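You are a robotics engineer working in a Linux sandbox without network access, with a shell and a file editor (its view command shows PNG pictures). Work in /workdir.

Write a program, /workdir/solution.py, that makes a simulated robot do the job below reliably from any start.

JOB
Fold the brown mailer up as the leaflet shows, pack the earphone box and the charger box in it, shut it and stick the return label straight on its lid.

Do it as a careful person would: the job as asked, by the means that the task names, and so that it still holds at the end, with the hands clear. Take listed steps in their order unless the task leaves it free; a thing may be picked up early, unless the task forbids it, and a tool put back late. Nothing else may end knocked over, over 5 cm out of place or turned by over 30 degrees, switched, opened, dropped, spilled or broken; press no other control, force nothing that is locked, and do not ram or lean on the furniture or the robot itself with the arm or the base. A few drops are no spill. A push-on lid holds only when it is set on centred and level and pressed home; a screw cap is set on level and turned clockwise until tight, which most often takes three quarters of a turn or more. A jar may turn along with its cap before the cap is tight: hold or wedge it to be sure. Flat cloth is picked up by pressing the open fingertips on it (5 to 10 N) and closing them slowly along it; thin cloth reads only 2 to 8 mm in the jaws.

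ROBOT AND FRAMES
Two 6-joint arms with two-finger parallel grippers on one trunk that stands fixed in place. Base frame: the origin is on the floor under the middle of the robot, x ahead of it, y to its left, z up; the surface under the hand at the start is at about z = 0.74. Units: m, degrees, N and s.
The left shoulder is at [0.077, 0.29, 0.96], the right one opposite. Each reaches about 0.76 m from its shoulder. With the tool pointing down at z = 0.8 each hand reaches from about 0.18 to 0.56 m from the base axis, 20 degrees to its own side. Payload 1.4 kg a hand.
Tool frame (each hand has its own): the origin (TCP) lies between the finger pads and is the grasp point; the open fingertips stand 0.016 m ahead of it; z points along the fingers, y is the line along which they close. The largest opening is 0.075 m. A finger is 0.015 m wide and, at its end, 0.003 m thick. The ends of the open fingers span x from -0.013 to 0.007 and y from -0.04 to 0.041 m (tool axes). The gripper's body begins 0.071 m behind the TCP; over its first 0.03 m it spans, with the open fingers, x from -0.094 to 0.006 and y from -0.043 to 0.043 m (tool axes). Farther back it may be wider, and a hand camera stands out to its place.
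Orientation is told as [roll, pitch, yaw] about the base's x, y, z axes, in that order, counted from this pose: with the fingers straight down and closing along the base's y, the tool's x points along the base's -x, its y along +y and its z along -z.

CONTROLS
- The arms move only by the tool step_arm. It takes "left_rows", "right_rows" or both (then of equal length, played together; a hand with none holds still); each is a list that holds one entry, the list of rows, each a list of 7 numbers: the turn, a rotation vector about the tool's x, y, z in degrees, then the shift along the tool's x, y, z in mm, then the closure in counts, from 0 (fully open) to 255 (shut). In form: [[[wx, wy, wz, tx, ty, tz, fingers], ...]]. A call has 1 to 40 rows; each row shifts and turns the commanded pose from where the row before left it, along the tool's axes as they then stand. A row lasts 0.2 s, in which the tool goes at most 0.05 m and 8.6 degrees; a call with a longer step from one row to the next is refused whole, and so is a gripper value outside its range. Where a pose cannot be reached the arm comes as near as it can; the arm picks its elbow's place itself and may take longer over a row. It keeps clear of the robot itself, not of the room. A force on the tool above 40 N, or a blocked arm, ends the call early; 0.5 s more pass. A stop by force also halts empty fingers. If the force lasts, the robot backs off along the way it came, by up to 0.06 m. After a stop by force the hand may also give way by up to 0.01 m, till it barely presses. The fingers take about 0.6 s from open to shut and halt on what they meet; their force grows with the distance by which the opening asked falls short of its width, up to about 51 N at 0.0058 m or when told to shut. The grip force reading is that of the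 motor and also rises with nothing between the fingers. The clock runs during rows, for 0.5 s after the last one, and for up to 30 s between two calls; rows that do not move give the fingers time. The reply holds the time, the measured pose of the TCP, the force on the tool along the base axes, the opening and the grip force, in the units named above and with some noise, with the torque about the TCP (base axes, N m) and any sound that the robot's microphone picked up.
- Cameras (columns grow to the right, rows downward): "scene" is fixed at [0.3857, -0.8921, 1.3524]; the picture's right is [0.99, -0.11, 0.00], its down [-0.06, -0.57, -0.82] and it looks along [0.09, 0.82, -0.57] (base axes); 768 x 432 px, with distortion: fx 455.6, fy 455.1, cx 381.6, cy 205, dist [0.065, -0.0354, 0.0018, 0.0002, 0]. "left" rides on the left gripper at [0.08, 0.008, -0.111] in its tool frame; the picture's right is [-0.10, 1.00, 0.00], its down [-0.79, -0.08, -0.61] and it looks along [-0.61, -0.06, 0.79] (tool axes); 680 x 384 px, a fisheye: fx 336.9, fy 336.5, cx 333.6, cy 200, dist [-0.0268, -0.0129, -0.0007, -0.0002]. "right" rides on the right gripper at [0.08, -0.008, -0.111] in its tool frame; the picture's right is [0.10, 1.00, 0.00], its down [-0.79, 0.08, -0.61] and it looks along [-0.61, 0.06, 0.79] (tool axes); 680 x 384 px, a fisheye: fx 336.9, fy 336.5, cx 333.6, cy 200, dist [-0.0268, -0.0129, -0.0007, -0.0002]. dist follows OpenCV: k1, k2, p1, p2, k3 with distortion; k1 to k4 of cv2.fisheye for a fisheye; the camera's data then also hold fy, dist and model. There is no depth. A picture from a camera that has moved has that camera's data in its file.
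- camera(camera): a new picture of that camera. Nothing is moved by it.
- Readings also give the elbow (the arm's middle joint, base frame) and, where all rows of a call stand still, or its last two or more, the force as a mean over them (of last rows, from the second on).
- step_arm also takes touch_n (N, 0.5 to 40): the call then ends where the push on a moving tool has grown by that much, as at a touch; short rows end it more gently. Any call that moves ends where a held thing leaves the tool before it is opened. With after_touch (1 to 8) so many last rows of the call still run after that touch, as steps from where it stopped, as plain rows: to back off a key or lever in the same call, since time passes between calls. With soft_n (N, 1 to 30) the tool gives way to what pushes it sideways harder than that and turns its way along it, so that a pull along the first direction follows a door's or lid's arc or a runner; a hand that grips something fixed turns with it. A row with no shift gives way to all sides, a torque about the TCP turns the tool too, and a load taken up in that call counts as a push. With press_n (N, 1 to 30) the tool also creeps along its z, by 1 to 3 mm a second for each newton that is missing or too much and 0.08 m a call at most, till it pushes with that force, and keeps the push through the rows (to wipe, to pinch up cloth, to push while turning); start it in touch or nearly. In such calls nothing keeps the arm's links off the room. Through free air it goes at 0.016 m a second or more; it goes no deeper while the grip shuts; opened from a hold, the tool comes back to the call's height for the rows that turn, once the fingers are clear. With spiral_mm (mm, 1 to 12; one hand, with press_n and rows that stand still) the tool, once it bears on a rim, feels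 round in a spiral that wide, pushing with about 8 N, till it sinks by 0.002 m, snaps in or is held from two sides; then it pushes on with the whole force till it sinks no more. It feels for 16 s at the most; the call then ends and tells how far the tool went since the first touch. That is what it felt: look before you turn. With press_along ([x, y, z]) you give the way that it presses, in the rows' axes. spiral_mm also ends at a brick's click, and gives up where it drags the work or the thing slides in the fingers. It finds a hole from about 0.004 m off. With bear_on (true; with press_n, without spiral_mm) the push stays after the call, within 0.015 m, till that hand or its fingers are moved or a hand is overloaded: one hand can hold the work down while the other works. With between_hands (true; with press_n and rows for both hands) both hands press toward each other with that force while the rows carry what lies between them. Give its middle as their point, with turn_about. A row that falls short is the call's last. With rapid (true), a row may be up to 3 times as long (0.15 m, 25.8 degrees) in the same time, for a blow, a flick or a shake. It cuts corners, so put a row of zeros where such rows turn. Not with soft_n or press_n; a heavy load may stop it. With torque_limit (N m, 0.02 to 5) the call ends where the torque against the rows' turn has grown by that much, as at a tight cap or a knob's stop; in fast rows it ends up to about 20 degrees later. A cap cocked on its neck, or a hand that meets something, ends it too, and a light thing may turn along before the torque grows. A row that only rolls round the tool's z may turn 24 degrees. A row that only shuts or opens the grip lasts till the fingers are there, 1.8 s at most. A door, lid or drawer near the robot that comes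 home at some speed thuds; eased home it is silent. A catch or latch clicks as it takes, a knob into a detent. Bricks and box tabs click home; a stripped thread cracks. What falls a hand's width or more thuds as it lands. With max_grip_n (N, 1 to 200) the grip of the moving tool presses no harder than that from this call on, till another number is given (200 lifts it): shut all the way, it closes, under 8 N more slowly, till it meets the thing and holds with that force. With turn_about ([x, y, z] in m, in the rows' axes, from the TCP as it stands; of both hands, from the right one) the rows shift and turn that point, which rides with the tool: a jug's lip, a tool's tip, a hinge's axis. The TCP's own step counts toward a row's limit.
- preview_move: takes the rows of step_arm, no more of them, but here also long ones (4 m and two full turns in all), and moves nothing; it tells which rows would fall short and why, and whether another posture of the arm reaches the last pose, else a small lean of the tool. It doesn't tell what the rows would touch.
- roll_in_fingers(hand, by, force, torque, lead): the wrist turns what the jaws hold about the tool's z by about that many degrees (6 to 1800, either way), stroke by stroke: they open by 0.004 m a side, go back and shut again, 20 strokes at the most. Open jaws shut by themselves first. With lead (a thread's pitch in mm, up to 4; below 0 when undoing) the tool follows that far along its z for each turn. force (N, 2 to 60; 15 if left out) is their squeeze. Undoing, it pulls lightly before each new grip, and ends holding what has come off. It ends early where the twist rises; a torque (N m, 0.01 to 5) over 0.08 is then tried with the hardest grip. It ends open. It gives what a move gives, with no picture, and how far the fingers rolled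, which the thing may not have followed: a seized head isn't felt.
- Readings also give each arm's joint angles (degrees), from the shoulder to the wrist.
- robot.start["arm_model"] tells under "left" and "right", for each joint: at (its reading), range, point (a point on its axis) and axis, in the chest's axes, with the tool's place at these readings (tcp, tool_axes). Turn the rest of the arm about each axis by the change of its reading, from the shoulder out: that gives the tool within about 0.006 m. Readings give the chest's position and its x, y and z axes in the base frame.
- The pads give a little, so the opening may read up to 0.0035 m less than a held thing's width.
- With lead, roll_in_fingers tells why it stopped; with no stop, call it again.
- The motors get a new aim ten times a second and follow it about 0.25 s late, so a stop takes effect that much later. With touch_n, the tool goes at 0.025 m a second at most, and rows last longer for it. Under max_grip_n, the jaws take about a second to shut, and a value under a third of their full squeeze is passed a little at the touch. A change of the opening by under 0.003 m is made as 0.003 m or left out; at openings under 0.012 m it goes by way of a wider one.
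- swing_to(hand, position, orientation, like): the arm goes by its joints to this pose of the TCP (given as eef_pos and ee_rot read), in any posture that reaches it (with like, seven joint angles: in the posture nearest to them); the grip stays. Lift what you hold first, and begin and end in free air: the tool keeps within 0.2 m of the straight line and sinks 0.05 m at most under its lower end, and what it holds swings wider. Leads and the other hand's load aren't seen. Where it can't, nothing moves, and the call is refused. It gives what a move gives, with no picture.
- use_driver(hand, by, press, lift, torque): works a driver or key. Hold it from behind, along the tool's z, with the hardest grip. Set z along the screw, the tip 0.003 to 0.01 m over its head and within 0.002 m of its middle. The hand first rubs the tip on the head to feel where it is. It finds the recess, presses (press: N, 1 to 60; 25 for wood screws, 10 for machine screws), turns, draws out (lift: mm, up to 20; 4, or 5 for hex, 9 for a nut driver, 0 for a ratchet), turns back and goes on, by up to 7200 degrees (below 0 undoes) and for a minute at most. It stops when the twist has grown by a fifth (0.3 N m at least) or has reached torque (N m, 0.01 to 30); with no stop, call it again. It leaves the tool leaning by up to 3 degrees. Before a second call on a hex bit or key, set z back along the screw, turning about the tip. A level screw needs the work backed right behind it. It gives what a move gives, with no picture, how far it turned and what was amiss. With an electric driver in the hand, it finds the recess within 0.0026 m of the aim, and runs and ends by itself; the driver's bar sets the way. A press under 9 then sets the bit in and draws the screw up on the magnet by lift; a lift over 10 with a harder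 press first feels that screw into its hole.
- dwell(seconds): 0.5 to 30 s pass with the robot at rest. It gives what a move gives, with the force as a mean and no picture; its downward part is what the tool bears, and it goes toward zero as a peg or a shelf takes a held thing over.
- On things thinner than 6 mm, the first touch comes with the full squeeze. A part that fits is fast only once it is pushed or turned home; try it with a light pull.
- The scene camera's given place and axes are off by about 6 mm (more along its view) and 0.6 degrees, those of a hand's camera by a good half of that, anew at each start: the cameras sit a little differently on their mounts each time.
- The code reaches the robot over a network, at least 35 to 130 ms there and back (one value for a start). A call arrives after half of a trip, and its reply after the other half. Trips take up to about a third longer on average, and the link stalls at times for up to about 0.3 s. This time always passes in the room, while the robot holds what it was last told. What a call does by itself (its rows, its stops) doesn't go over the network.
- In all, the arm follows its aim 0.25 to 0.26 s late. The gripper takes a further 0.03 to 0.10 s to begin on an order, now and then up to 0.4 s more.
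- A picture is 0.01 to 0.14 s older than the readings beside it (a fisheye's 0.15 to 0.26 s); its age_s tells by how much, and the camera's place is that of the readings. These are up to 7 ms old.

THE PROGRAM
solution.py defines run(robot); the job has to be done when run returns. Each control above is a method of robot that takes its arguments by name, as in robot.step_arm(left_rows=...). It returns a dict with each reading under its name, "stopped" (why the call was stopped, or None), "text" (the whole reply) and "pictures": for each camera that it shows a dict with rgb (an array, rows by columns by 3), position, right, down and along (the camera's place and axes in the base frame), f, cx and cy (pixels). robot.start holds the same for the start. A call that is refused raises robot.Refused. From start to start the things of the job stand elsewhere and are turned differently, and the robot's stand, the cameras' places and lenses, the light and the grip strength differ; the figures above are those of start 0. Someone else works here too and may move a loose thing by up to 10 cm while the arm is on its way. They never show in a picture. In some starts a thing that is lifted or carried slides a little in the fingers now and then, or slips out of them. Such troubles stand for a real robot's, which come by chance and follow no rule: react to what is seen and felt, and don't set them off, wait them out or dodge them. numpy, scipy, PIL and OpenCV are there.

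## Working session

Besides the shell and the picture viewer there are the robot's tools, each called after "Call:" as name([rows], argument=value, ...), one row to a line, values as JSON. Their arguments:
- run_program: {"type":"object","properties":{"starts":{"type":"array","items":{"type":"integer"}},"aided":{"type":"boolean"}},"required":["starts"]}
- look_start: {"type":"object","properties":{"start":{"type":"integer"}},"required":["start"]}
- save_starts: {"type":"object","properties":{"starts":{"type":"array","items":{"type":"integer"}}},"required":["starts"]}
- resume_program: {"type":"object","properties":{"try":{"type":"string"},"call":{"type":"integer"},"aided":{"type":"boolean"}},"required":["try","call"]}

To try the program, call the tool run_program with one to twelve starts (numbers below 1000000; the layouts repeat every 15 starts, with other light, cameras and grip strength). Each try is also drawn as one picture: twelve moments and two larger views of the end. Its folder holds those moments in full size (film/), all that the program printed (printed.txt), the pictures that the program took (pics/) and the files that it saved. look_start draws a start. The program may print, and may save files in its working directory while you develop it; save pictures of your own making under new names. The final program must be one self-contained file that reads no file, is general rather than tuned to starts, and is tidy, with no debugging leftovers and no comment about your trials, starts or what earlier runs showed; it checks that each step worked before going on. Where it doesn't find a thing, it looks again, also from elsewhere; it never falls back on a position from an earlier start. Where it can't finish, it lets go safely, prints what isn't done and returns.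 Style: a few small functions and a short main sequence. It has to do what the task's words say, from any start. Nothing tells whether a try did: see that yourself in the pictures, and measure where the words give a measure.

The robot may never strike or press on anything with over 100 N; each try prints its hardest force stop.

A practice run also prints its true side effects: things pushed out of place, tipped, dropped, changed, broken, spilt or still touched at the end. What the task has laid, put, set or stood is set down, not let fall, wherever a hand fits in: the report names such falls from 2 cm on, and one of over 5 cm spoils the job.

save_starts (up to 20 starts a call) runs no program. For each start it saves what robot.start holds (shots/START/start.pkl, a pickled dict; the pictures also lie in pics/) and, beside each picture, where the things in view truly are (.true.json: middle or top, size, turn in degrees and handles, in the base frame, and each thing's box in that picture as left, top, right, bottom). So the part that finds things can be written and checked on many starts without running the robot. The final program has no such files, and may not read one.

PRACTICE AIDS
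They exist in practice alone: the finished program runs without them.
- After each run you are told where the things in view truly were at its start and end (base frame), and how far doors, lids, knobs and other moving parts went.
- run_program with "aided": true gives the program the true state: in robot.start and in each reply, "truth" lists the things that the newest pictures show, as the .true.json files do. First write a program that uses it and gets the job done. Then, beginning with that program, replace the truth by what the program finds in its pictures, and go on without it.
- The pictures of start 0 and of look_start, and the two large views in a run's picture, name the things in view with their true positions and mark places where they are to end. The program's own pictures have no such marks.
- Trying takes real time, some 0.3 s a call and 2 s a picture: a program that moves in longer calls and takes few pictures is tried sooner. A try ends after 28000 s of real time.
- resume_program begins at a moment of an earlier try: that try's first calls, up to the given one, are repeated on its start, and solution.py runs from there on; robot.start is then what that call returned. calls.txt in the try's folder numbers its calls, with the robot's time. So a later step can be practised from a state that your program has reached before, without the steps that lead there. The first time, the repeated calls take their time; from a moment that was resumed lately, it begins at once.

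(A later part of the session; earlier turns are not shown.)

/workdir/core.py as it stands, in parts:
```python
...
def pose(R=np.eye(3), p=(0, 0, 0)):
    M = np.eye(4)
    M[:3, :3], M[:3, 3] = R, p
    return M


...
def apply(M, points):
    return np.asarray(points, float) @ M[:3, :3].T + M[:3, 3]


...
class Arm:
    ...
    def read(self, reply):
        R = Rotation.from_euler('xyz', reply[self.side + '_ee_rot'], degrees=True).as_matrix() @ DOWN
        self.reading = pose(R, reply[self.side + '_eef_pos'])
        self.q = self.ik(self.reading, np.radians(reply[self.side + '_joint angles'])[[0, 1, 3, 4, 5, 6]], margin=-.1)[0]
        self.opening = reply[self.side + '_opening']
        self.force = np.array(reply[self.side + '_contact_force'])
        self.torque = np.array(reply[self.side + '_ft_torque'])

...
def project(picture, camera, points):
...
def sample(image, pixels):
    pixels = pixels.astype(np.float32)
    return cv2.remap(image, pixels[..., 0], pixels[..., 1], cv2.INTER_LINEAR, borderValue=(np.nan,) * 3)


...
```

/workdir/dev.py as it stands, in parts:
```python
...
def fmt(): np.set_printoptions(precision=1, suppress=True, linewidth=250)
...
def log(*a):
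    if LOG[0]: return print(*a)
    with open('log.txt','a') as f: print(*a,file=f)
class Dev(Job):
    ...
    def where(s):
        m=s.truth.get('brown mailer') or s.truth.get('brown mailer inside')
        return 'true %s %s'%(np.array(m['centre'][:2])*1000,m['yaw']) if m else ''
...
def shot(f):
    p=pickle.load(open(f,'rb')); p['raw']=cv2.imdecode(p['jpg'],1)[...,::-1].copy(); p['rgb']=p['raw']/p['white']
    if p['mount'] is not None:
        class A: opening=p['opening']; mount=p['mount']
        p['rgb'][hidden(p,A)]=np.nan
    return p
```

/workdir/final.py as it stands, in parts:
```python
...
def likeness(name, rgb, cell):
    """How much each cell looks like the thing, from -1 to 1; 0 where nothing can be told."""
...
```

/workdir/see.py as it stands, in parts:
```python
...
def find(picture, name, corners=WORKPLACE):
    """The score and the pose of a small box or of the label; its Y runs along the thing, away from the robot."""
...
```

Call:
resume_program(try="085_start1014", call=202, aided=true)

```text
start 1014: the program ran to its end; ended at 689 s after 254 calls; force stops 0; side effects: none; picture: runs/086_start1014/film.png
truly, at the start (base frame, m): brown mailer middle [0.342, -0.126, 0.741], turned -66.0 degrees; earphone box middle [0.225, 0.214, 0.749], turned -97.0 degrees; brown mailer inside top [0.345, -0.125, 0.743], turned -66.0 degrees; charger box middle [0.412, 0.144, 0.75], turned -121.0 degrees; return label middle [0.518, 0.157, 0.815], turned -102.0 degrees; brown mailer front wall middle [0.26, -0.163, 0.741], turned to 0.0 degrees (shut 90.0, open 0.0); brown mailer left inner wall middle [0.259, 0.056, 0.741], turned to 0.0 degrees (shut 90.0, open 0.0); brown mailer left outer wall middle [0.289,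 -0.011, 0.741], turned to -0.0 degrees (shut 90.0, open 0.0); brown mailer left wall top middle [0.274, 0.023, 0.741], turned to 0.0 degrees (shut 90.0, open 0.0); brown mailer left front ear middle [0.213, -0.058, 0.741], turned to -0.0 degrees (shut 90.0, open 0.0); brown mailer back wall middle [0.424, -0.089, 0.741], turned to -0.0 degrees (shut 90.0, open 0.0); brown mailer left back ear middle [0.375, 0.015, 0.741], turned to 0.0 degrees (shut 90.0, open 0.0); brown mailer right outer wall middle [0.394, -0.242, 0.741], turned to -0.0 degrees (shut 90.0, open 0.0); brown mailer right front ear middle [0.308, -0.268, 0.741], turned to -0.0 degrees (shut 90.0, open 0.0); brown mailer left lid wing middle [0.46, 0.045, 0.741], turned to 0.0 degrees (shut 90.0, open 0.0); brown mailer right back ear middle [0.47, -0.194, 0.741], turned to 0.0 degrees (shut 90.0, open 0.0)
truly, at the end (base frame, m): brown mailer middle [0.436, -0.046, 0.741], turned -108.0 degrees; earphone box middle [0.438, -0.075, 0.752], turned -18.0 degrees; brown mailer inside top [0.439, -0.047, 0.743], turned -108.0 degrees; charger box middle [0.458, -0.014, 0.753], turned 162.0 degrees; return label middle [0.518, 0.157, 0.815], turned -102.0 degrees; brown mailer right lid wing middle [0.46, -0.165, 0.863], turned to 0.3 degrees (shut 90.0, open 0.0); brown mailer right wall top middle [0.408, -0.132, 0.809], turned to 80.4 degrees (shut 90.0, open 0.0); brown mailer right outer wall middle [0.407, -0.135, 0.775], turned to 89.7 degrees (shut 90.0, open 0.0); brown mailer right front ear middle [0.378, -0.122, 0.774], turned to 89.5 degrees (shut 90.0, open 0.0); brown mailer right inner wall middle [0.409, -0.128, 0.777], turned to 98.9 degrees (shut 90.0, open 0.0); brown mailer right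 back ear middle [0.439, -0.141, 0.774], turned to 89.5 degrees (shut 90.0, open 0.0); green day flag middle [0.532, 0.343, 0.77], turned -90.0 degrees; orange day flag middle [0.532, 0.405, 0.77], turned -90.0 degrees; brown mailer tuck flap middle [0.495, -0.065, 0.948], turned to -0.6 degrees (shut 90.0, open 0.0); purple day flag middle [0.532, 0.467, 0.77], turned -90.0 degrees; brown mailer lid middle [0.492, -0.064, 0.863], turned to -1.5 degrees (shut 90.0, open 0.0)
truly, parts that move: brown mailer front wall turns from 90 (shut) to 0 (open) degrees: 0 at the start, 0 to 162.7 on the way, 89.4 at the end; brown mailer left inner wall turns from 90 (shut) to 0 (open) degrees: 0 at the start, 0 to 105.3 on the way, 98 at the end; brown mailer left outer wall turns from 90 (shut) to 0 (open) degrees: -0 at the start, -0.5 to 90.4 on the way, 89.6 at the end; brown mailer left wall top turns from 90 (shut) to 0 (open) degrees: 0 at the start, -0.6 to 99.5 on the way, 81.4 at the end; brown mailer left front ear turns from 90 (shut) to 0 (open) degrees: -0 at the start, -75.3 to 165.3 on the way, 89.5 at the end; brown mailer back wall turns from 90 (shut) to 0 (open) degrees: -0 at the start, -0 to 146.3 on the way, 89.3 at the end; brown mailer left back ear turns from 90 (shut) to 0 (open) degrees: 0 at the start, -19.5 to 157.2 on the way, 89.5 at the end; brown mailer right outer wall turns from 90 (shut) to 0 (open) degrees: -0 at the start, -0.3 to 90.4 on the way, 89.7 at the end
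gave up: pack the charger box a move was stopped
```

```bash
cd /workdir; cat runs/086_start1014/log.txt | cut -c1-230; cat /tmp/mocks_out.txt
```

```text
resume /workdir/state/304.6_0.3324_-0.3703.pkl [304.6   0.3  -0.4]
  202 best pose [ 390. -220.] -95 cost 1 now 31 room 13 @15 clear 26 support 77 free 105
  205 spots [-215.  -10.  190.  -10.] cost 0
  208 stroke to [ 390. -220.] -95
look 210 r  65 0.71 d [-4.1 -9.5 -0.5] box [ 384. -218.] -92 true [ 374. -215.] -92.0 
  211 stroke to [ 390. -220.] -95
look 213 r  67 0.74 d [ 0.3  3.1 -0.4] box [ 385. -219.] -94 true [ 376. -217.] -94.0 
  214 stroke to [ 390. -220.] -95
look 216 r  64 0.71 d [ -1.  -10.2   0.1] box [ 394. -222.] -93 true [ 385. -219.] -93.0 
look 221 l  163 0.71 d [-9.4  2.5  0.7] box [ 391. -212.] -93 true [ 385. -219.] -93.0 
look 225 r  139 0.70 d [-7.  -0.4  0.7] box [ 390. -219.] -93 true [ 385. -219.] -93.0 back 72(?) front 83(?)
  ANG ear 228 ([0.386, -0.219, 0.742], -93.0, 0) back=55 front=81 Lbacke=-8 Lfronte=-36 Rbacke=163 Rfronte=-36
  ANG ear 232  Rbacke=84 Rfronte=172
look 236 r  156 0.73 d [4.1 0.1 0.3] box [ 391. -215.] -93 true [ 386. -219.] -93.0 back 53(?) front 83(?) Rfronte 80(88) Rbacke 81(84)
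  ANG ears 237  Rfronte=88
== DONE turn the right ears in (cpu 7) resume at 235 t 375.0
look 240 r  194 0.71 d [ 0.2 -1.2 -0.2] box [ 392. -215.] -93 true [ 386. -219.] -93.0 
look 246 l  108 0.77 d [2.7 1.5 1.1] box [ 390. -218.] -93 true [ 386. -219.] -93.0 back 53(?) front 79(?)
  ANG ear 249 ([0.387, -0.22, 0.742], -94.0, 0) back=48 Lbacke=157
  ANG ear 253  back=56 front=85 Lbacke=81 Lfronte=165
look 257 l  137 0.75 d [ 2.4 -2.5  0.3] box [ 392. -221.] -93 true [ 387. -220.] -94.0 back 53(?) front 86(?) Lfronte 80(85) Lbacke 82(81)
  ANG ears 258  Lfronte=85
== DONE turn the left ears in (cpu 2) resume at 256 t 412.9
  260 best pose [ 390. -100.] -90 cost 0 now 46 room 14 @2 clear 22 support 140 free 21
  262 spots [-215.  -10.  190.  -10.] cost 0
  265 stroke to [ 390. -100.] -90
look 267 r  110 0.68 d [ 0.4 -7.  -0.4] box [ 397. -117.] -90 true [ 388. -119.] -90.0 
  268 stroke to [ 390. -100.] -90
look 270 r  116 0.70 d [2.3 2.  0.4] box [ 389. -100.] -90 true [ 380. -102.] -90.0 
look 275 r  99 0.58 d [ 0.2 11.6 -1.6] box [ 377. -101.] -90 true [ 380. -102.] -90.0 back 61(66) front 92(84)
look 283 r  229 0.53 d [11.2 14.7  2.8] box [365. -90.] -90 true [ 370. -102.] -90.0 back 60(66) front 90(90)
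pinch    285 r tip [ 77.1  71.4 133.7] goal [ 77.   70.4 134.9] F [1.4 3.4 0. ] op 2.2
look 288 l  123 0.59 d [ 1.2 -5.8 -0. ] box [365. -91.] -91 true [360. -93.] -90.0 back 81(84) Louter -0(1)
  288 best pose [ 370. -100.] -95 cost 0 now 20 room 17 @9 clear 21 support 112 free 18
  ANG tilt 290 ([0.367, -0.107, 0.779], -93.0, 17) back=68
half     293 l tip [165.4  -1.4  93.9] goal [169.5  -6.5  86.5] F [ 1.2  1.2 -1.8] op 0.0
  ANG  294 ([0.367, -0.108, 0.742], -94.0, 1) back=83 Linner=8 Louter=41 Ltop=10 lid=2
span     296 l tip [95.2 -7.4 53.2] goal [95.  -6.1 54.9] F [ 2.8 -0.6  2. ] op 64.1
  ANG  297 ([0.367, -0.107, 0.742], -94.0, 0) front=89 Lbacke=90 Lfronte=90 Linner=11 Louter=90 Ltop=43
astride  302 l tip [87.5 -4.6 44.6] goal [95. -6. 42.] F [ 1.  -1.8  3.3] op 50.2
  ANG  303 ([0.366, -0.106, 0.741], -94.0, 0) back=90 Linner=21 Ltop=100
astride  306 l tip [90.5 -0.3 24. ] goal [95. -6. 20.] F [-0.3  0.2  0.7] op 24.8
  ANG  307 ([0.366, -0.106, 0.741], -95.0, 0) Linner=64 Ltop=98
squeeze  309 l tip [91.2 -0.2 25.5] goal [95.5 -6.  22. ] F [-3.9  2.1 -0.3] op 8.5
  ANG  310 ([0.366, -0.105, 0.741], -95.0, 0) Linner=105 Ltop=75
press    312 l tip [91.9 -2.2 23.4] goal [95.5 -6.  20. ] F [ 0.  -0.7 12.5] op 9.2
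  ANG  313  
  NOTE 314 494.3 ['heard: click, click']
press    314 l tip [92.9 -3.3 21.9] goal [95.5 -6.  20. ] F [-0.1 -2.1 16.9] op 9.2
  ANG  315  Linner=100 Ltop=80
== DONE fold the left side (cpu 8) resume at 320 t 502.6
look 323 r  134 0.65 d [-3.2 -2.2 -3.1] box [ 369. -102.] -95 true [ 364. -102.] -95.0 back 85(90) Router -0(?)
  323 best pose [ 390. -100.] -90 cost 0 now 22 room 22 @7 clear 116 support 140 free 88
  ANG tilt 325 ([0.381, -0.096, 0.796], -91.0, 3) 
half     328 r tip [166.9  -6.1  88.9] goal [169.3  -6.4  86.7] F [ 2.4  0.3 -0.2] op 0.0
  ANG  329 ([0.385, -0.093, 0.742], -90.0, 0) Rinner=9 Router=39 Rtop=10
span     331 r tip [ 91.3 -11.6  52.7] goal [95. -6. 55.] F [2.2 0.9 0.8] op 63.5
  ANG  332 ([0.385, -0.093, 0.741], -90.0, 0) Rbacke=90 Rfronte=90 Rinner=12 Router=90 Rtop=40
astride  336 r tip [84.6 -6.7 40.2] goal [95. -6. 42.] F [ 1.  -0.7  2.8] op 49.7
  ANG  337  Rinner=21 Rtop=100
astride  340 r tip [86.1 -3.3 19.8] goal [95. -6. 20.] F [-2.9  1.8 -0.4] op 26.3
  ANG  341  Rinner=61
squeeze  343 r tip [88.3 -2.8 23.2] goal [95.5 -6.  22. ] F [-3.3  2.  -0.8] op 8.5
  ANG  344 ([0.386, -0.095, 0.741], -90.0, 0) Rinner=110 Rtop=71
  NOTE 346 535.7 ['heard: click, click']
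press    346 r tip [89.  -4.4 20.7] goal [95.5 -6.  20. ] F [-1.4 -2.9 15.5] op 9.4
  ANG  347  Rinner=100 Rtop=80
== DONE fold the right side (cpu 4) resume at 350 t 541.0
look 353 r  122 0.65 d [ 9.2 -2.9  2.8] box [393. -92.] -90 true [387. -96.] -90.0 lid -2(-1)
  354 best pose [350. -40.] -95 cost 0 now 61 room 14 @12 clear 26 support 92 free 68
look 359 l  225 0.84 d [ 9.  -0.5  0.8] box [347. -49.] -96 true [340. -46.] -96.0 lid -0(-1)
== DONE bring the mailer round (cpu 4) resume at 358 t 560.8
  359 pack earphone box [118.1   0. ] [300. 180.] -150
  359 travel cost 3 (plain 3) [209.  -0. 161.] [218. -36. 136.] [227. -72. 112.]
  362 find earphone box 0.96 [297. 179.] -149 is [290. 178. 749.] yaw -60.0 tilt 0 z [0.74, 0.758]
  365 find earphone box 0.96 [298. 178.] -149 is [290. 178. 749.] yaw -60.0 tilt 0 z [0.74, 0.758]
gripped  367 l tip [225.4 -74.2   2.8] goal [224.6 -73.7   4.8] F [ 0.3 -0.1  3.6] op 49.0
  370 in hand earphone box 0.68 [-0.7 -1.7  2.6] 0.6 is [291. 177. 790.] yaw -59.0 tilt 0 z [0.781, 0.8] true [340. -46.] -96.0
  370 travel cost 100 (plain 1023) [225. -74.  47.] [ 97. -50. 215.] [-31. -26. 105.]
  373 in hand earphone box 0.65 [-2.4 -8.5  5.3] -0.1 is [328. -79. 846.] yaw -7.0 tilt 1 z [0.837, 0.856] true [340. -46.] -96.0
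look 376 l  127 0.76 d [-3.2 -0.8 -3.1] box [348. -46.] -95 true [340. -46.] -96.0 lid 0(-1)
set down 377 l tip [-27.3   0.8   3.9] goal [-31.    2.8   6. ] F [ 1.3 -1.1  5.8] op 49.0
  381 packed earphone box 0.68 [27.4  9.8] is [346. -74. 752.] yaw -6.0 tilt 0 z [0.743, 0.761] true [340. -47.] -96.0
== DONE pack the earphone box (cpu 3) resume at 382 t 588.1
  382 pack charger box [  0.  184.6] [440. 240.] -90
  382 travel cost 9 (plain 482) [-31. -26. 115.] [195. -47. 112.] [292.  64. 109.]
  385 find charger box 0.94 [433. 242.] -90 is [426. 239. 750.] yaw 179.0 tilt 0 z [0.74, 0.76]
  388 find charger box 0.93 [431. 242.] -90 is [426. 239. 750.] yaw 179.0 tilt 0 z [0.74, 0.76]
gripped  390 l tip [293.7  53.8  -0.9] goal [293.4  54.9   1.7] F [-0.6 -1.3  3.4] op 45.5
  393 in hand charger box 0.65 [-1.9 -4.4  3.3] 1.2 is [427. 240. 791.] yaw 179.0 tilt 0 z [0.781, 0.802] true [340. -47.] -96.0
  393 travel cost 83 (plain 886) [293.  55.  44.] [157. -46. 215.] [ 31. -26. 105.]
  397 in hand charger box 0.48 [-2.6  0.7  3.3] -4.0 is [337. -15. 850.] yaw 174.0 tilt 1 z [0.839, 0.86] true [340. -47.] -96.0
look 400 l  152 0.87 d [-0.4 -1.2  0.1] box [349. -45.] -95 true [340. -47.] -96.0 lid 1(-1)
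set down 401 l tip [35.1 -4.8  3.7] goal [31.  -1.9  6. ] F [ 1.8 -1.2  6.3] op 45.5
  405 packed charger box 0.49 [-87.6  35.2] is [348.  -9. 753.] yaw 173.0 tilt 0 z [0.743, 0.763] true [339. -44.] -97.0
!! FAILED 405 the charger box does not lie in the mailer ['pack:445', 'lay_in:437', 'require:85']
  ANG failed 408 ([0.339, -0.044, 0.741], -97.0, 0) Linner=98 lid=-1
== failure resume at 404 t 616.6
  416 travel cost 9 (plain 9) [370. -74. 212.] [201. -50. 158.] [ 31. -26. 105.]
look 420 l  138 0.87 d [-2.8  0.4  0.3] box [348. -42.] -96 true [339. -44.] -97.0 lid 2(-1)
  422 packed charger box 0.53 [-88.5  43.5] is [348.  -9. 753.] yaw 173.0 tilt 0 z [0.743, 0.763] true [339. -44.] -97.0
  422 pack charger box [  0.  184.9] [431. 242.] -90
  422 travel cost 30 (plain 595) [ 28. -14. 105.] [229.   9. 215.] [291.  48. 109.]
  425 find charger box 0.16 [545. 334.] -171 is [348.  -9. 753.] yaw 173.0 tilt 0 z [0.743, 0.763]
  425 travel cost 8 (plain 8) [291.  48.  44.] [317.  21. 162.] [344.  -5. 229.]
  428 travel cost 7 (plain 7) [344.  -5. 229.] [299.  49. 209.] [255. 105. 189.]
  431 travel cost 5 (plain 5) [255. 105. 189.] [205.  15. 209.] [155. -75. 229.]
  434 pack charger box [116.2 165.1] [357. -10.] -97
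  434 drag charger box (0, 0, 22) [-80. 120.] cost 77 41
  434 travel cost 948 (plain 1292) [155. -75. 229.] [  81. -143.  169.] [ 33.  27. 109.]
  437 find charger box 0.57 [387. -21.] -8 is [359. -11. 773.] yaw 174.0 tilt 25 z [0.747, 0.799]
  437 drag charger box (90, 0, 22) [-120.  120.] cost 60 40
  437 travel cost 1752 (plain 2027) [33. 27. 79.] [ 27. -87. 102.] [ 48.  37. 109.]
  441 find charger box 0.60 [401. -15.] -84 is [383. -10. 769.] yaw 176.0 tilt 21 z [0.746, 0.793]
  441 drag charger box (120, 38, 22) [-120.  120.] cost 31 41
  441 travel cost 1284 (plain 1921) [48. 37. 79.] [183.  40. 169.] [ 38.  71. 109.]
  IK SHORT 442 2.1 [('l', array([ 32.,  47.,  73.,  55.,  50., -83.]))]
  444 find charger box 0.54 [333. -67.] -95 is [434. -15. 755.] yaw 172.0 tilt 2 z [0.743, 0.766]
  NOTE 445 673.7 ['the left forearm leant on something, up to 15 N', 'stopped in row 8 (left hand): the arm was blocked (forearm on something outside); the commanded pose is now the measured one']
!! FAILED 445 a move was stopped ['pack:444', 'pick_up:394', 'park:364', 'drag:350', 'go:153', 'move:40', 'move:138']
  ANG failed 448 ([0.436, -0.046, 0.741], -108.0, 0) 
== failure resume at 445 t 673.7
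GAVE UP pack the charger box a move was stopped
0 t 651 calls 508 real 52 
1 t 613 calls 483 real 53 travel/l/room-2
2 t 656 calls 508 real 66 
gave up: pack the charger box the charger box has slipped in the fingers
3 t 470 calls 351 real 55 
4 t 643 calls 498 real 72 
gave up: pack the charger box the charger box has slipped in the fingers
5 t 482 calls 360 real 52 travel/l/site-1 find_again/l/site-1 take_box/l/site-4 slide/l/room-6 pry/r/room-7 retreat/r/room-1
6 t 667 calls 513 real 57 
7 t 648 calls 502 real 49 lead_flap/r/room0
8 t 618 calls 483 real 57 
gave up: pack the charger box the charger box has slipped in the fingers
9 t 477 calls 349 real 62 
10 t 630 calls 496 real 68 
11 t 664 calls 513 real 71 travel/l/room-3
12 t 617 calls 483 real 58 fold_wall/r/room-2 fold_ears/r/room-14 hold/r/room-10 come_beside/l/room-6
13 t 629 calls 489 real 58 come_beside/l/room-12
```

```bash
cd /workdir && cat > /tmp/v.py <<'EOF'
import sys; sys.path.insert(0,'/workdir')
from dev import *
ims=[]
for n in (397,405,422):
    p=shot('runs/086_start1014/shot_%04d.pkl'%n)
    l=likeness('charger box',p['rgb'],3)
    ims.append(np.hstack([p['raw'][...,::-1],np.uint8(np.dstack([l*127+128]*3))]))
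cv2.imwrite('pics/a.png',np.vstack(ims))
EOF
python3 /tmp/v.py
```

```text
(no output)
```

View /workdir/pics/a.png

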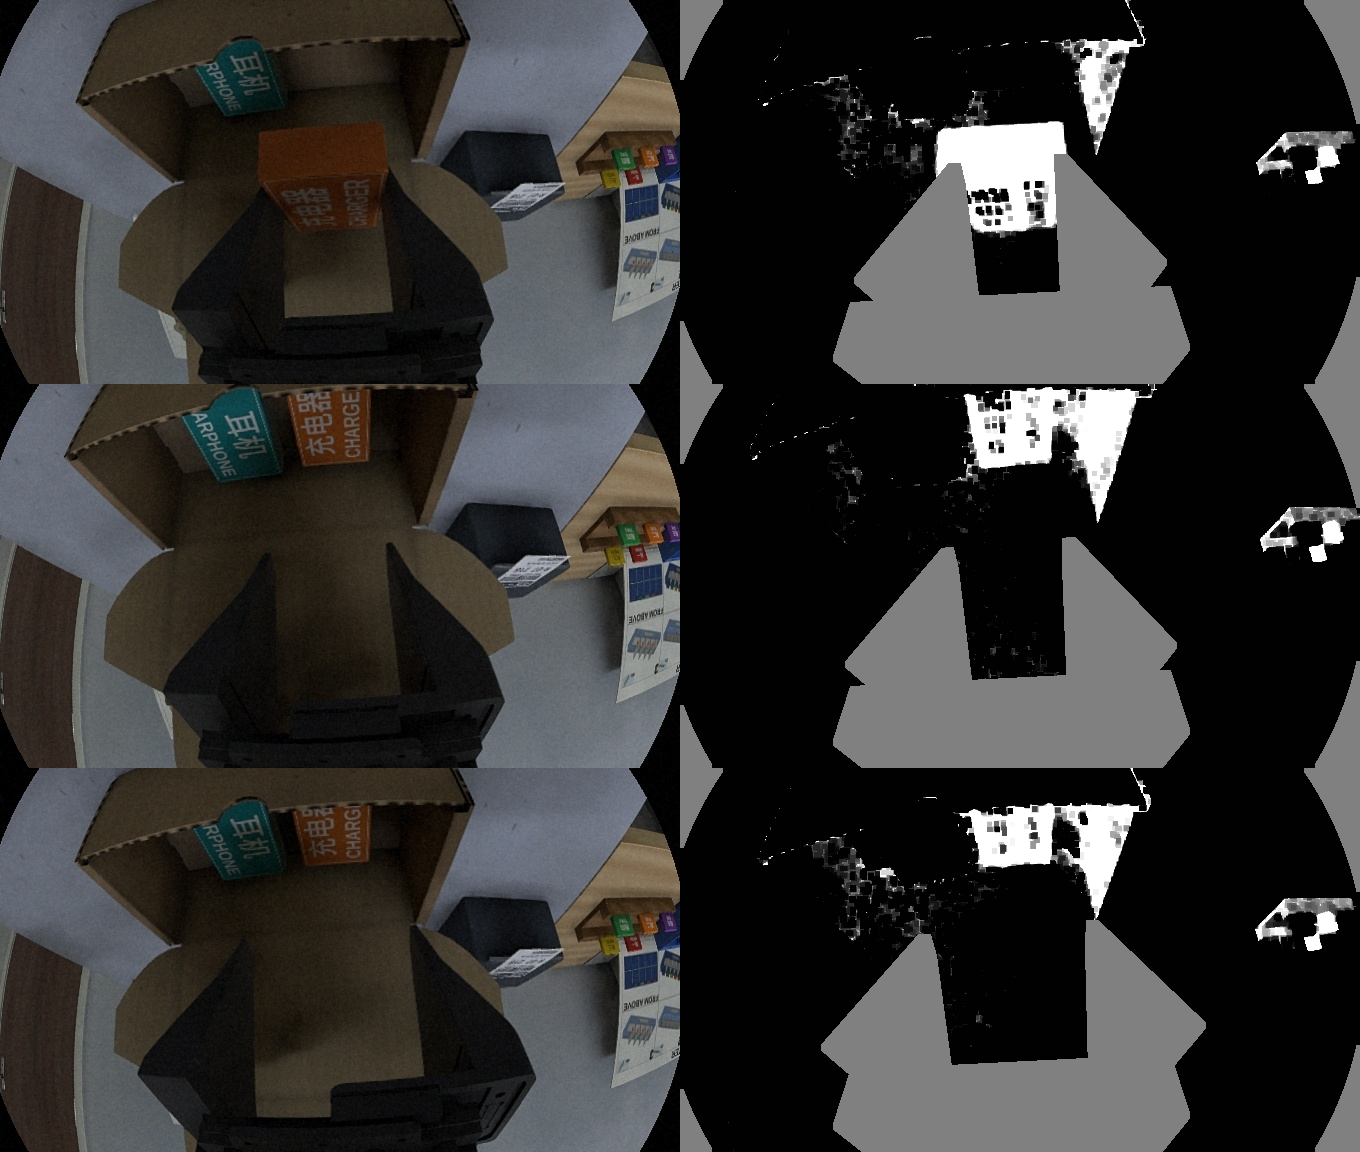

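```bash
cd /workdir && cat > /tmp/v.py <<'EOF'
import sys,re; sys.path.insert(0,'/workdir')
from dev import *
fmt(); np.set_printoptions(precision=2)
def chroma(c): 
    r,g,b=(c/(c.sum(-1,keepdims=True)+.1)).T; return r-b,r-g,c.mean(-1),c[:,0]
for f in sorted(glob.glob('runs/08[1-6]*/log.txt')):
    for m in re.finditer(r'(\d+) packed charger box',open(f).read()):
        try: p=shot(f.replace('log.txt','shot_%04d.pkl'%int(m[1])))
        except Exception as e: continue
        rgb=cv2.GaussianBlur(p['rgb'],(0,0),1); B=p['hbox']
        def at(P): 
            c=sample(rgb,project(p,p['pose'],apply(B,np.array(P)*MM))[:,None])[:,0]; return c[np.isfinite(c[:,0])]
        top=at([(x,y,23) for x in range(-46,-17,1) for y in range(-5,35,1)])
        wall=at([(-85,y,z) for y in range(-30,50,2) for z in range(8,60,2)]+[(x,55,z) for x in range(-80,-10,2) for z in range(30,60,2)])
        a=chroma(top); w=chroma(wall)
        print(f[5:18],m[1],'box r-b %.2f r-g %.2f/%.2f br %.2f'%(np.median(a[0]),np.median(a[1]),np.percentile(a[1],75),np.median(a[2])),' wall90 r-b %.2f r-g %.2f br %.2f'%(np.percentile(w[0],90),np.percentile(w[1],90),np.median(w[2])), ' g-b box %.2f wall %.2f'%(np.median(a[0]-a[1]),np.median(w[0]-w[1])))
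EOF
python3 /tmp/v.py; grep -h "in hand charger" /tmp/mock/log[359].txt
```

```text
081_start220/ 379 box r-b 0.25 r-g 0.15/0.25 br 0.63  wall90 r-b 0.39 r-g 0.23 br 0.13  g-b box 0.10 wall 0.14
081_start222/ 395 box r-b 0.27 r-g 0.17/0.26 br 0.52  wall90 r-b 0.39 r-g 0.23 br 0.12  g-b box 0.11 wall 0.14
081_start238/ 422 box r-b 0.26 r-g 0.16/0.25 br 0.55  wall90 r-b 0.36 r-g 0.20 br 0.15  g-b box 0.10 wall 0.14
082_start234/ 431 box r-b 0.27 r-g 0.16/0.26 br 0.57  wall90 r-b 0.41 r-g 0.26 br 0.14  g-b box 0.10 wall 0.13
082_start236/ 412 box r-b 0.28 r-g 0.17/0.26 br 0.43  wall90 r-b 0.37 r-g 0.22 br 0.11  g-b box 0.11 wall 0.13
082_start247/ 395 box r-b 0.30 r-g 0.18/0.27 br 0.41  wall90 r-b 0.33 r-g 0.20 br 0.11  g-b box 0.11 wall 0.12
083_start300/ 412 box r-b 0.25 r-g 0.15/0.25 br 0.53  wall90 r-b 0.37 r-g 0.22 br 0.12  g-b box 0.10 wall 0.13
083_start301/ 380 box r-b 0.23 r-g 0.14/0.24 br 0.53  wall90 r-b 0.37 r-g 0.23 br 0.11  g-b box 0.09 wall 0.12
083_start302/ 427 box r-b 0.25 r-g 0.15/0.26 br 0.49  wall90 r-b 0.37 r-g 0.23 br 0.09  g-b box 0.10 wall 0.12
084_start305/ 453 box r-b 0.22 r-g 0.13/0.23 br 0.56  wall90 r-b 0.37 r-g 0.22 br 0.12  g-b box 0.09 wall 0.14
084_start306/ 467 box r-b 0.22 r-g 0.13/0.23 br 0.63  wall90 r-b 0.37 r-g 0.24 br 0.13  g-b box 0.08 wall 0.12
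084_start308/ 366 box r-b 0.27 r-g 0.16/0.28 br 0.57  wall90 r-b 0.39 r-g 0.24 br 0.12  g-b box 0.11 wall 0.13
085_start1000 338 box r-b 0.25 r-g 0.16/0.25 br 0.44  wall90 r-b 0.37 r-g 0.23 br 0.08  g-b box 0.10 wall 0.12
085_start1001 384 box r-b 0.28 r-g 0.17/0.26 br 0.48  wall90 r-b 0.36 r-g 0.22 br 0.12  g-b box 0.11 wall 0.13
085_start1002 392 box r-b 0.26 r-g 0.16/0.25 br 0.61  wall90 r-b 0.37 r-g 0.22 br 0.15  g-b box 0.10 wall 0.14
085_start1003 406 box r-b 0.26 r-g 0.16/0.26 br 0.56  wall90 r-b 0.37 r-g 0.22 br 0.14  g-b box 0.10 wall 0.14
085_start1008 383 box r-b 0.25 r-g 0.15/0.26 br 0.56  wall90 r-b 0.38 r-g 0.23 br 0.12  g-b box 0.10 wall 0.13
085_start1009 348 box r-b 0.25 r-g 0.15/0.25 br 0.63  wall90 r-b 0.40 r-g 0.26 br 0.14  g-b box 0.10 wall 0.13
086_start1014 405 box r-b 0.32 r-g 0.20/0.29 br 0.53  wall90 r-b 0.37 r-g 0.23 br 0.14  g-b box 0.13 wall 0.12
086_start1014 422 box r-b 0.30 r-g 0.18/0.28 br 0.45  wall90 r-b 0.36 r-g 0.21 br 0.14  g-b box 0.12 wall 0.12
  339 in hand charger box 0.31 [ 11.1 -15.6   0.1] -38.0  
  348 in hand charger box 0.16 [27.  44.   0.1] -44.0  
  337 in hand charger box 0.16 [-10.  -73.8   0.1] -43.0  
```

```bash
cd /workdir && grep -h -E "NEAR|best pose" /tmp/mock/log12.txt | cut -c1-170 | awk '!s[$2 $3 $4]++ || /best/' ; echo; grep -h -E "NEAR|best pose" /tmp/mock/log13.txt | cut -c1-170| awk '!s[$2 $3 $4]++ || /best/'; echo; for i in 0 1 2 3 4 5 6 7 8 9 10 11; do grep -h "best pose" /tmp/mock/log$i.txt | tail -1 | cut -c1-120; done; grep -h "best pose" runs/085*/log.txt | awk 'NR%1==0' | grep -E "\[ ?3[0-9]0\. +-?[0-6]?0\.\]" | head -20
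cat > /tmp/v.py <<'EOF'
import sys,re; sys.path.insert(0,'/workdir')
from dev import *
import see
fmt(); np.set_printoptions(precision=2)
old=see.likeness
def mk(t):
    def like(name,rgb,cell):
        rgb=np.where(rgb[...,:1]<t,rgb.mean(-1,keepdims=True),rgb)
        return old(name,rgb,cell)
    return like
for kind,h in (('packed',3),('in hand',97),('find',0)):
  res=[]
  for f in sorted(glob.glob('runs/08[3-6]*/log.txt')):
    for m in re.finditer(r'(\d+) %s charger box ([\d.]+)'%kind,open(f).read()):
        try: p=shot(f.replace('log.txt','shot_%04d.pkl'%int(m[1])))
        except Exception as e: continue
        tip=apply(p['pose']@inv(p['mount']),(0,0,.016)); hh=(tip[2]-TABLE)/MM-3 if kind=='in hand' else h
        out=[]
        for t in (0,.28,.36,.44):
            see.likeness=mk(t)
            s,P=find({**p,'pose':pose(p=(0,0,-hh*MM))@p['pose']},'charger box',(tip[:2]-.12,tip[:2]+.12)); out.append(s)
        res.append(out)
        if kind!='find': print(kind,f[5:18],m[1],m[2],np.array(out),((inv(p['hbox'])@P)[:2,3]/MM).round())
  print(kind,'mean',np.mean(res,0),'min',np.min(res,0))
EOF
python3 /tmp/v.py
```

```text
  72 best pose [ 350. -260.] -90 cost 25 now 62 room -11 @20 clear 26 support 49 free 8
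  72 best pose [ 430. -240.] -110 cost 8 now 57 room 10 @10 clear 14 support 112 free 96
  72 best pose [ 380. -120.] -110 cost 9 now 91 room 8 @14 clear 13 support 95 free 117
  159 best pose [ 400. -280.] -95 cost 14 now 26 room -0 @2 clear 27 support 26 free 61
  NEAR fold_ears r room -8 [128. -53.  14.] [ -41.   13.  154.    9.   49. -122.] [-11. 335.  23.]
  NEAR hold r room -10 [150.   0.  90.] [ -29.   24.  107.   65.   64. -122.] [-13. 156. 118.]
  190 best pose [ 430. -240.] -110 cost 8 now 68 room 10 @10 clear 14 support 112 free 97
  217 best pose [ 410. -240.] -110 cost 1 now 5 room 13 @2 clear 20 support 112 free 87
  242 best pose [ 440. -240.] -110 cost 0 now 4 room 16 @0 clear 118 support 112 free 127
  265 best pose [ 380. -120.] -110 cost 9 now 80 room 8 @14 clear 13 support 95 free 22
  NEAR come_beside l room -6 [165.  57. 150.] [  16.   69.   31.   91.   20. -102.] [ -9.   1. 278.]

  72 best pose [ 360. -200.] -90 cost 15 now 295 room 7 @33 clear 38 support 5 free 6
  72 best pose [ 440. -220.] -110 cost 0 now 264 room 20 @10 clear 29 support 56 free 95
  72 best pose [ 420. -120.] -105 cost 6 now 230 room 8 @14 clear 18 support 42 free 162
  165 best pose [ 390. -200.] -90 cost 0 now 16 room 14 @2 clear 34 support 35 free 89
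  196 best pose [ 440. -220.] -110 cost 0 now 38 room 20 @10 clear 29 support 56 free 96
  223 best pose [ 440. -220.] -110 cost 0 now 0 room 21 @2 clear 29 support 56 free 96
  248 best pose [ 440. -220.] -110 cost 0 now 0 room 20 @1 clear 192 support 56 free 136
  271 best pose [ 420. -120.] -105 cost 6 now 68 room 8 @14 clear 18 support 42 free 140
  NEAR come_beside l room -12 [165.  57. 150.] [ 14.  77.  14.  93.  20. -95.] [-15.  -7. 306.]

  303 best pose [380. -60.] -100 cost 0 now 56 room 24 @10 clear 31 support 60 free 86
  278 best pose [380. -60.] -100 cost 0 now 53 room 24 @10 clear 52 support 18 free 122
  303 best pose [370. -20.] -95 cost 0 now 77 room 18 @10 clear 20 support 19 free 28
  300 best pose [380. -40.] -100 cost 0 now 66 room 23 @10 clear 27 support 63 free 29
  271 best pose [390. -60.] -100 cost 0 now 53 room 20 @10 clear 74 support 19 free 145
  309 best pose [ 430. -100.] -100 cost 16 now 52 room 4 @10 clear 52 support 5 free 112
  308 best pose [360. -40.] -95 cost 0 now 61 room 22 @18 clear 21 support 90 free 95
  297 best pose [400. -60.] -100 cost 0 now 66 room 16 @10 clear 42 support 17 free 75
  265 best pose [380. -40.] -95 cost 0 now 62 room 16 @10 clear 21 support 122 free 76
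  298 best pose [350. -40.] -95 cost 0 now 70 room 22 @12 clear 20 support 101 free 64
  291 best pose [380. -60.] -100 cost 0 now 54 room 24 @10 clear 38 support 69 free 88
  308 best pose [390. -60.] -100 cost 0 now 56 room 20 @10 clear 68 support 22 free 46
  75 best pose [380. -60.] -100 cost 0 now 128 room 28 @10 clear 33 support 72 free 94
  291 best pose [380. -60.] -100 cost 0 now 44 room 28 @10 clear 33 support 72 free 70
  78 best pose [390. -60.] -100 cost 0 now 166 room 19 @10 clear 88 support 22 free 142
  338 best pose [390. -60.] -100 cost 0 now 35 room 19 @10 clear 37 support 22 free 13
  75 best pose [390. -60.] -95 cost 0 now 357 room 14 @10 clear 19 support 78 free 35
  336 best pose [390. -60.] -95 cost 0 now 77 room 14 @10 clear 19 support 78 free 27
  74 best pose [380. -60.] -100 cost 0 now 33 room 27 @18 clear 71 support 21 free 248
  280 best pose [380. -60.] -100 cost 0 now 51 room 27 @18 clear 71 support 21 free 142
  75 best pose [380. -60.] -100 cost 0 now 209 room 26 @10 clear 44 support 18 free 119
  304 best pose [380. -60.] -100 cost 0 now 58 room 26 @10 clear 44 support 18 free 73
  72 best pose [360. -20.] -95 cost 0 now 136 room 18 @10 clear 20 support 102 free 78
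packed 083_start300/ 412 0.67 [0.66 0.67 0.66 0.65] [-35.  18.]
packed 083_start301/ 380 0.81 [0.84 0.86 0.85 0.84] [-34.  22.]
packed 083_start302/ 427 0.64 [0.62 0.79 0.78 0.77] [-37.  19.]
packed 084_start305/ 453 0.87 [0.83 0.87 0.86 0.84] [-33.  21.]
packed 084_start306/ 467 0.59 [0.62 0.77 0.77 0.77] [-34.  18.]
packed 084_start308/ 366 0.58 [0.54 0.76 0.76 0.74] [-37.  14.]
packed 085_start1000 338 0.69 [0.67 0.76 0.74 0.72] [-35.  20.]
packed 085_start1001 384 0.73 [0.75 0.79 0.78 0.76] [-36.  20.]
packed 085_start1002 392 0.60 [0.63 0.8  0.8  0.79] [-36.  15.]
packed 085_start1003 406 0.69 [0.65 0.75 0.74 0.73] [-33.  16.]
packed 085_start1008 383 0.75 [0.72 0.89 0.87 0.86] [-37.  21.]
packed 085_start1009 348 0.72 [0.74 0.85 0.84 0.83] [-35.  19.]
packed 086_start1014 405 0.49 [0.47 0.65 0.64 0.63] [-37.   4.]
packed 086_start1014 422 0.53 [0.49 0.56 0.55 0.54] [-36.  30.]
packed mean [0.66 0.77 0.76 0.75] min [0.47 0.56 0.55 0.54]
in hand 083_start300/ 407 0.61 [0.54 0.59 0.38 0.29] [-52.  24.]
in hand 083_start301/ 375 0.57 [0.6  0.65 0.38 0.23] [-55.  22.]
in hand 083_start302/ 422 0.59 [0.58 0.65 0.64 0.36] [-36. -11.]
in hand 084_start305/ 448 0.57 [0.6  0.64 0.38 0.2 ] [-57.  -3.]
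in hand 084_start306/ 462 0.52 [0.53 0.61 0.61 0.59] [-34. -10.]
in hand 084_start308/ 361 0.55 [0.54 0.62 0.63 0.63] [-34. -10.]
in hand 085_start1000 333 0.62 [0.57 0.61 0.25 0.19] [-18. -30.]
in hand 085_start1001 379 0.57 [0.57 0.4  0.35 0.23] [-77.  31.]
in hand 085_start1002 386 0.51 [0.5  0.6  0.62 0.39] [-38. -14.]
in hand 085_start1003 401 0.61 [0.59 0.62 0.64 0.47] [-40. -18.]
in hand 085_start1008 378 0.59 [0.57 0.61 0.57 0.22] [-42.  -7.]
in hand 085_start1009 343 0.54 [0.54 0.65 0.65 0.37] [-36. -17.]
in hand 085_start1012 347 0.18 [0.2 0.2 0.2 0.2] [-35.  17.]
in hand 086_start1014 393 0.65 [0.64 0.64 0.64 0.64] [-295.   52.]
in hand 086_start1014 397 0.48 [0.5  0.59 0.54 0.55] [-38. -15.]
in hand mean [0.54 0.58 0.5  0.37] min [0.2  0.2  0.2  0.19]
find mean [0.86 0.85 0.84 0.82] min [0.2  0.2  0.13 0.13]
```

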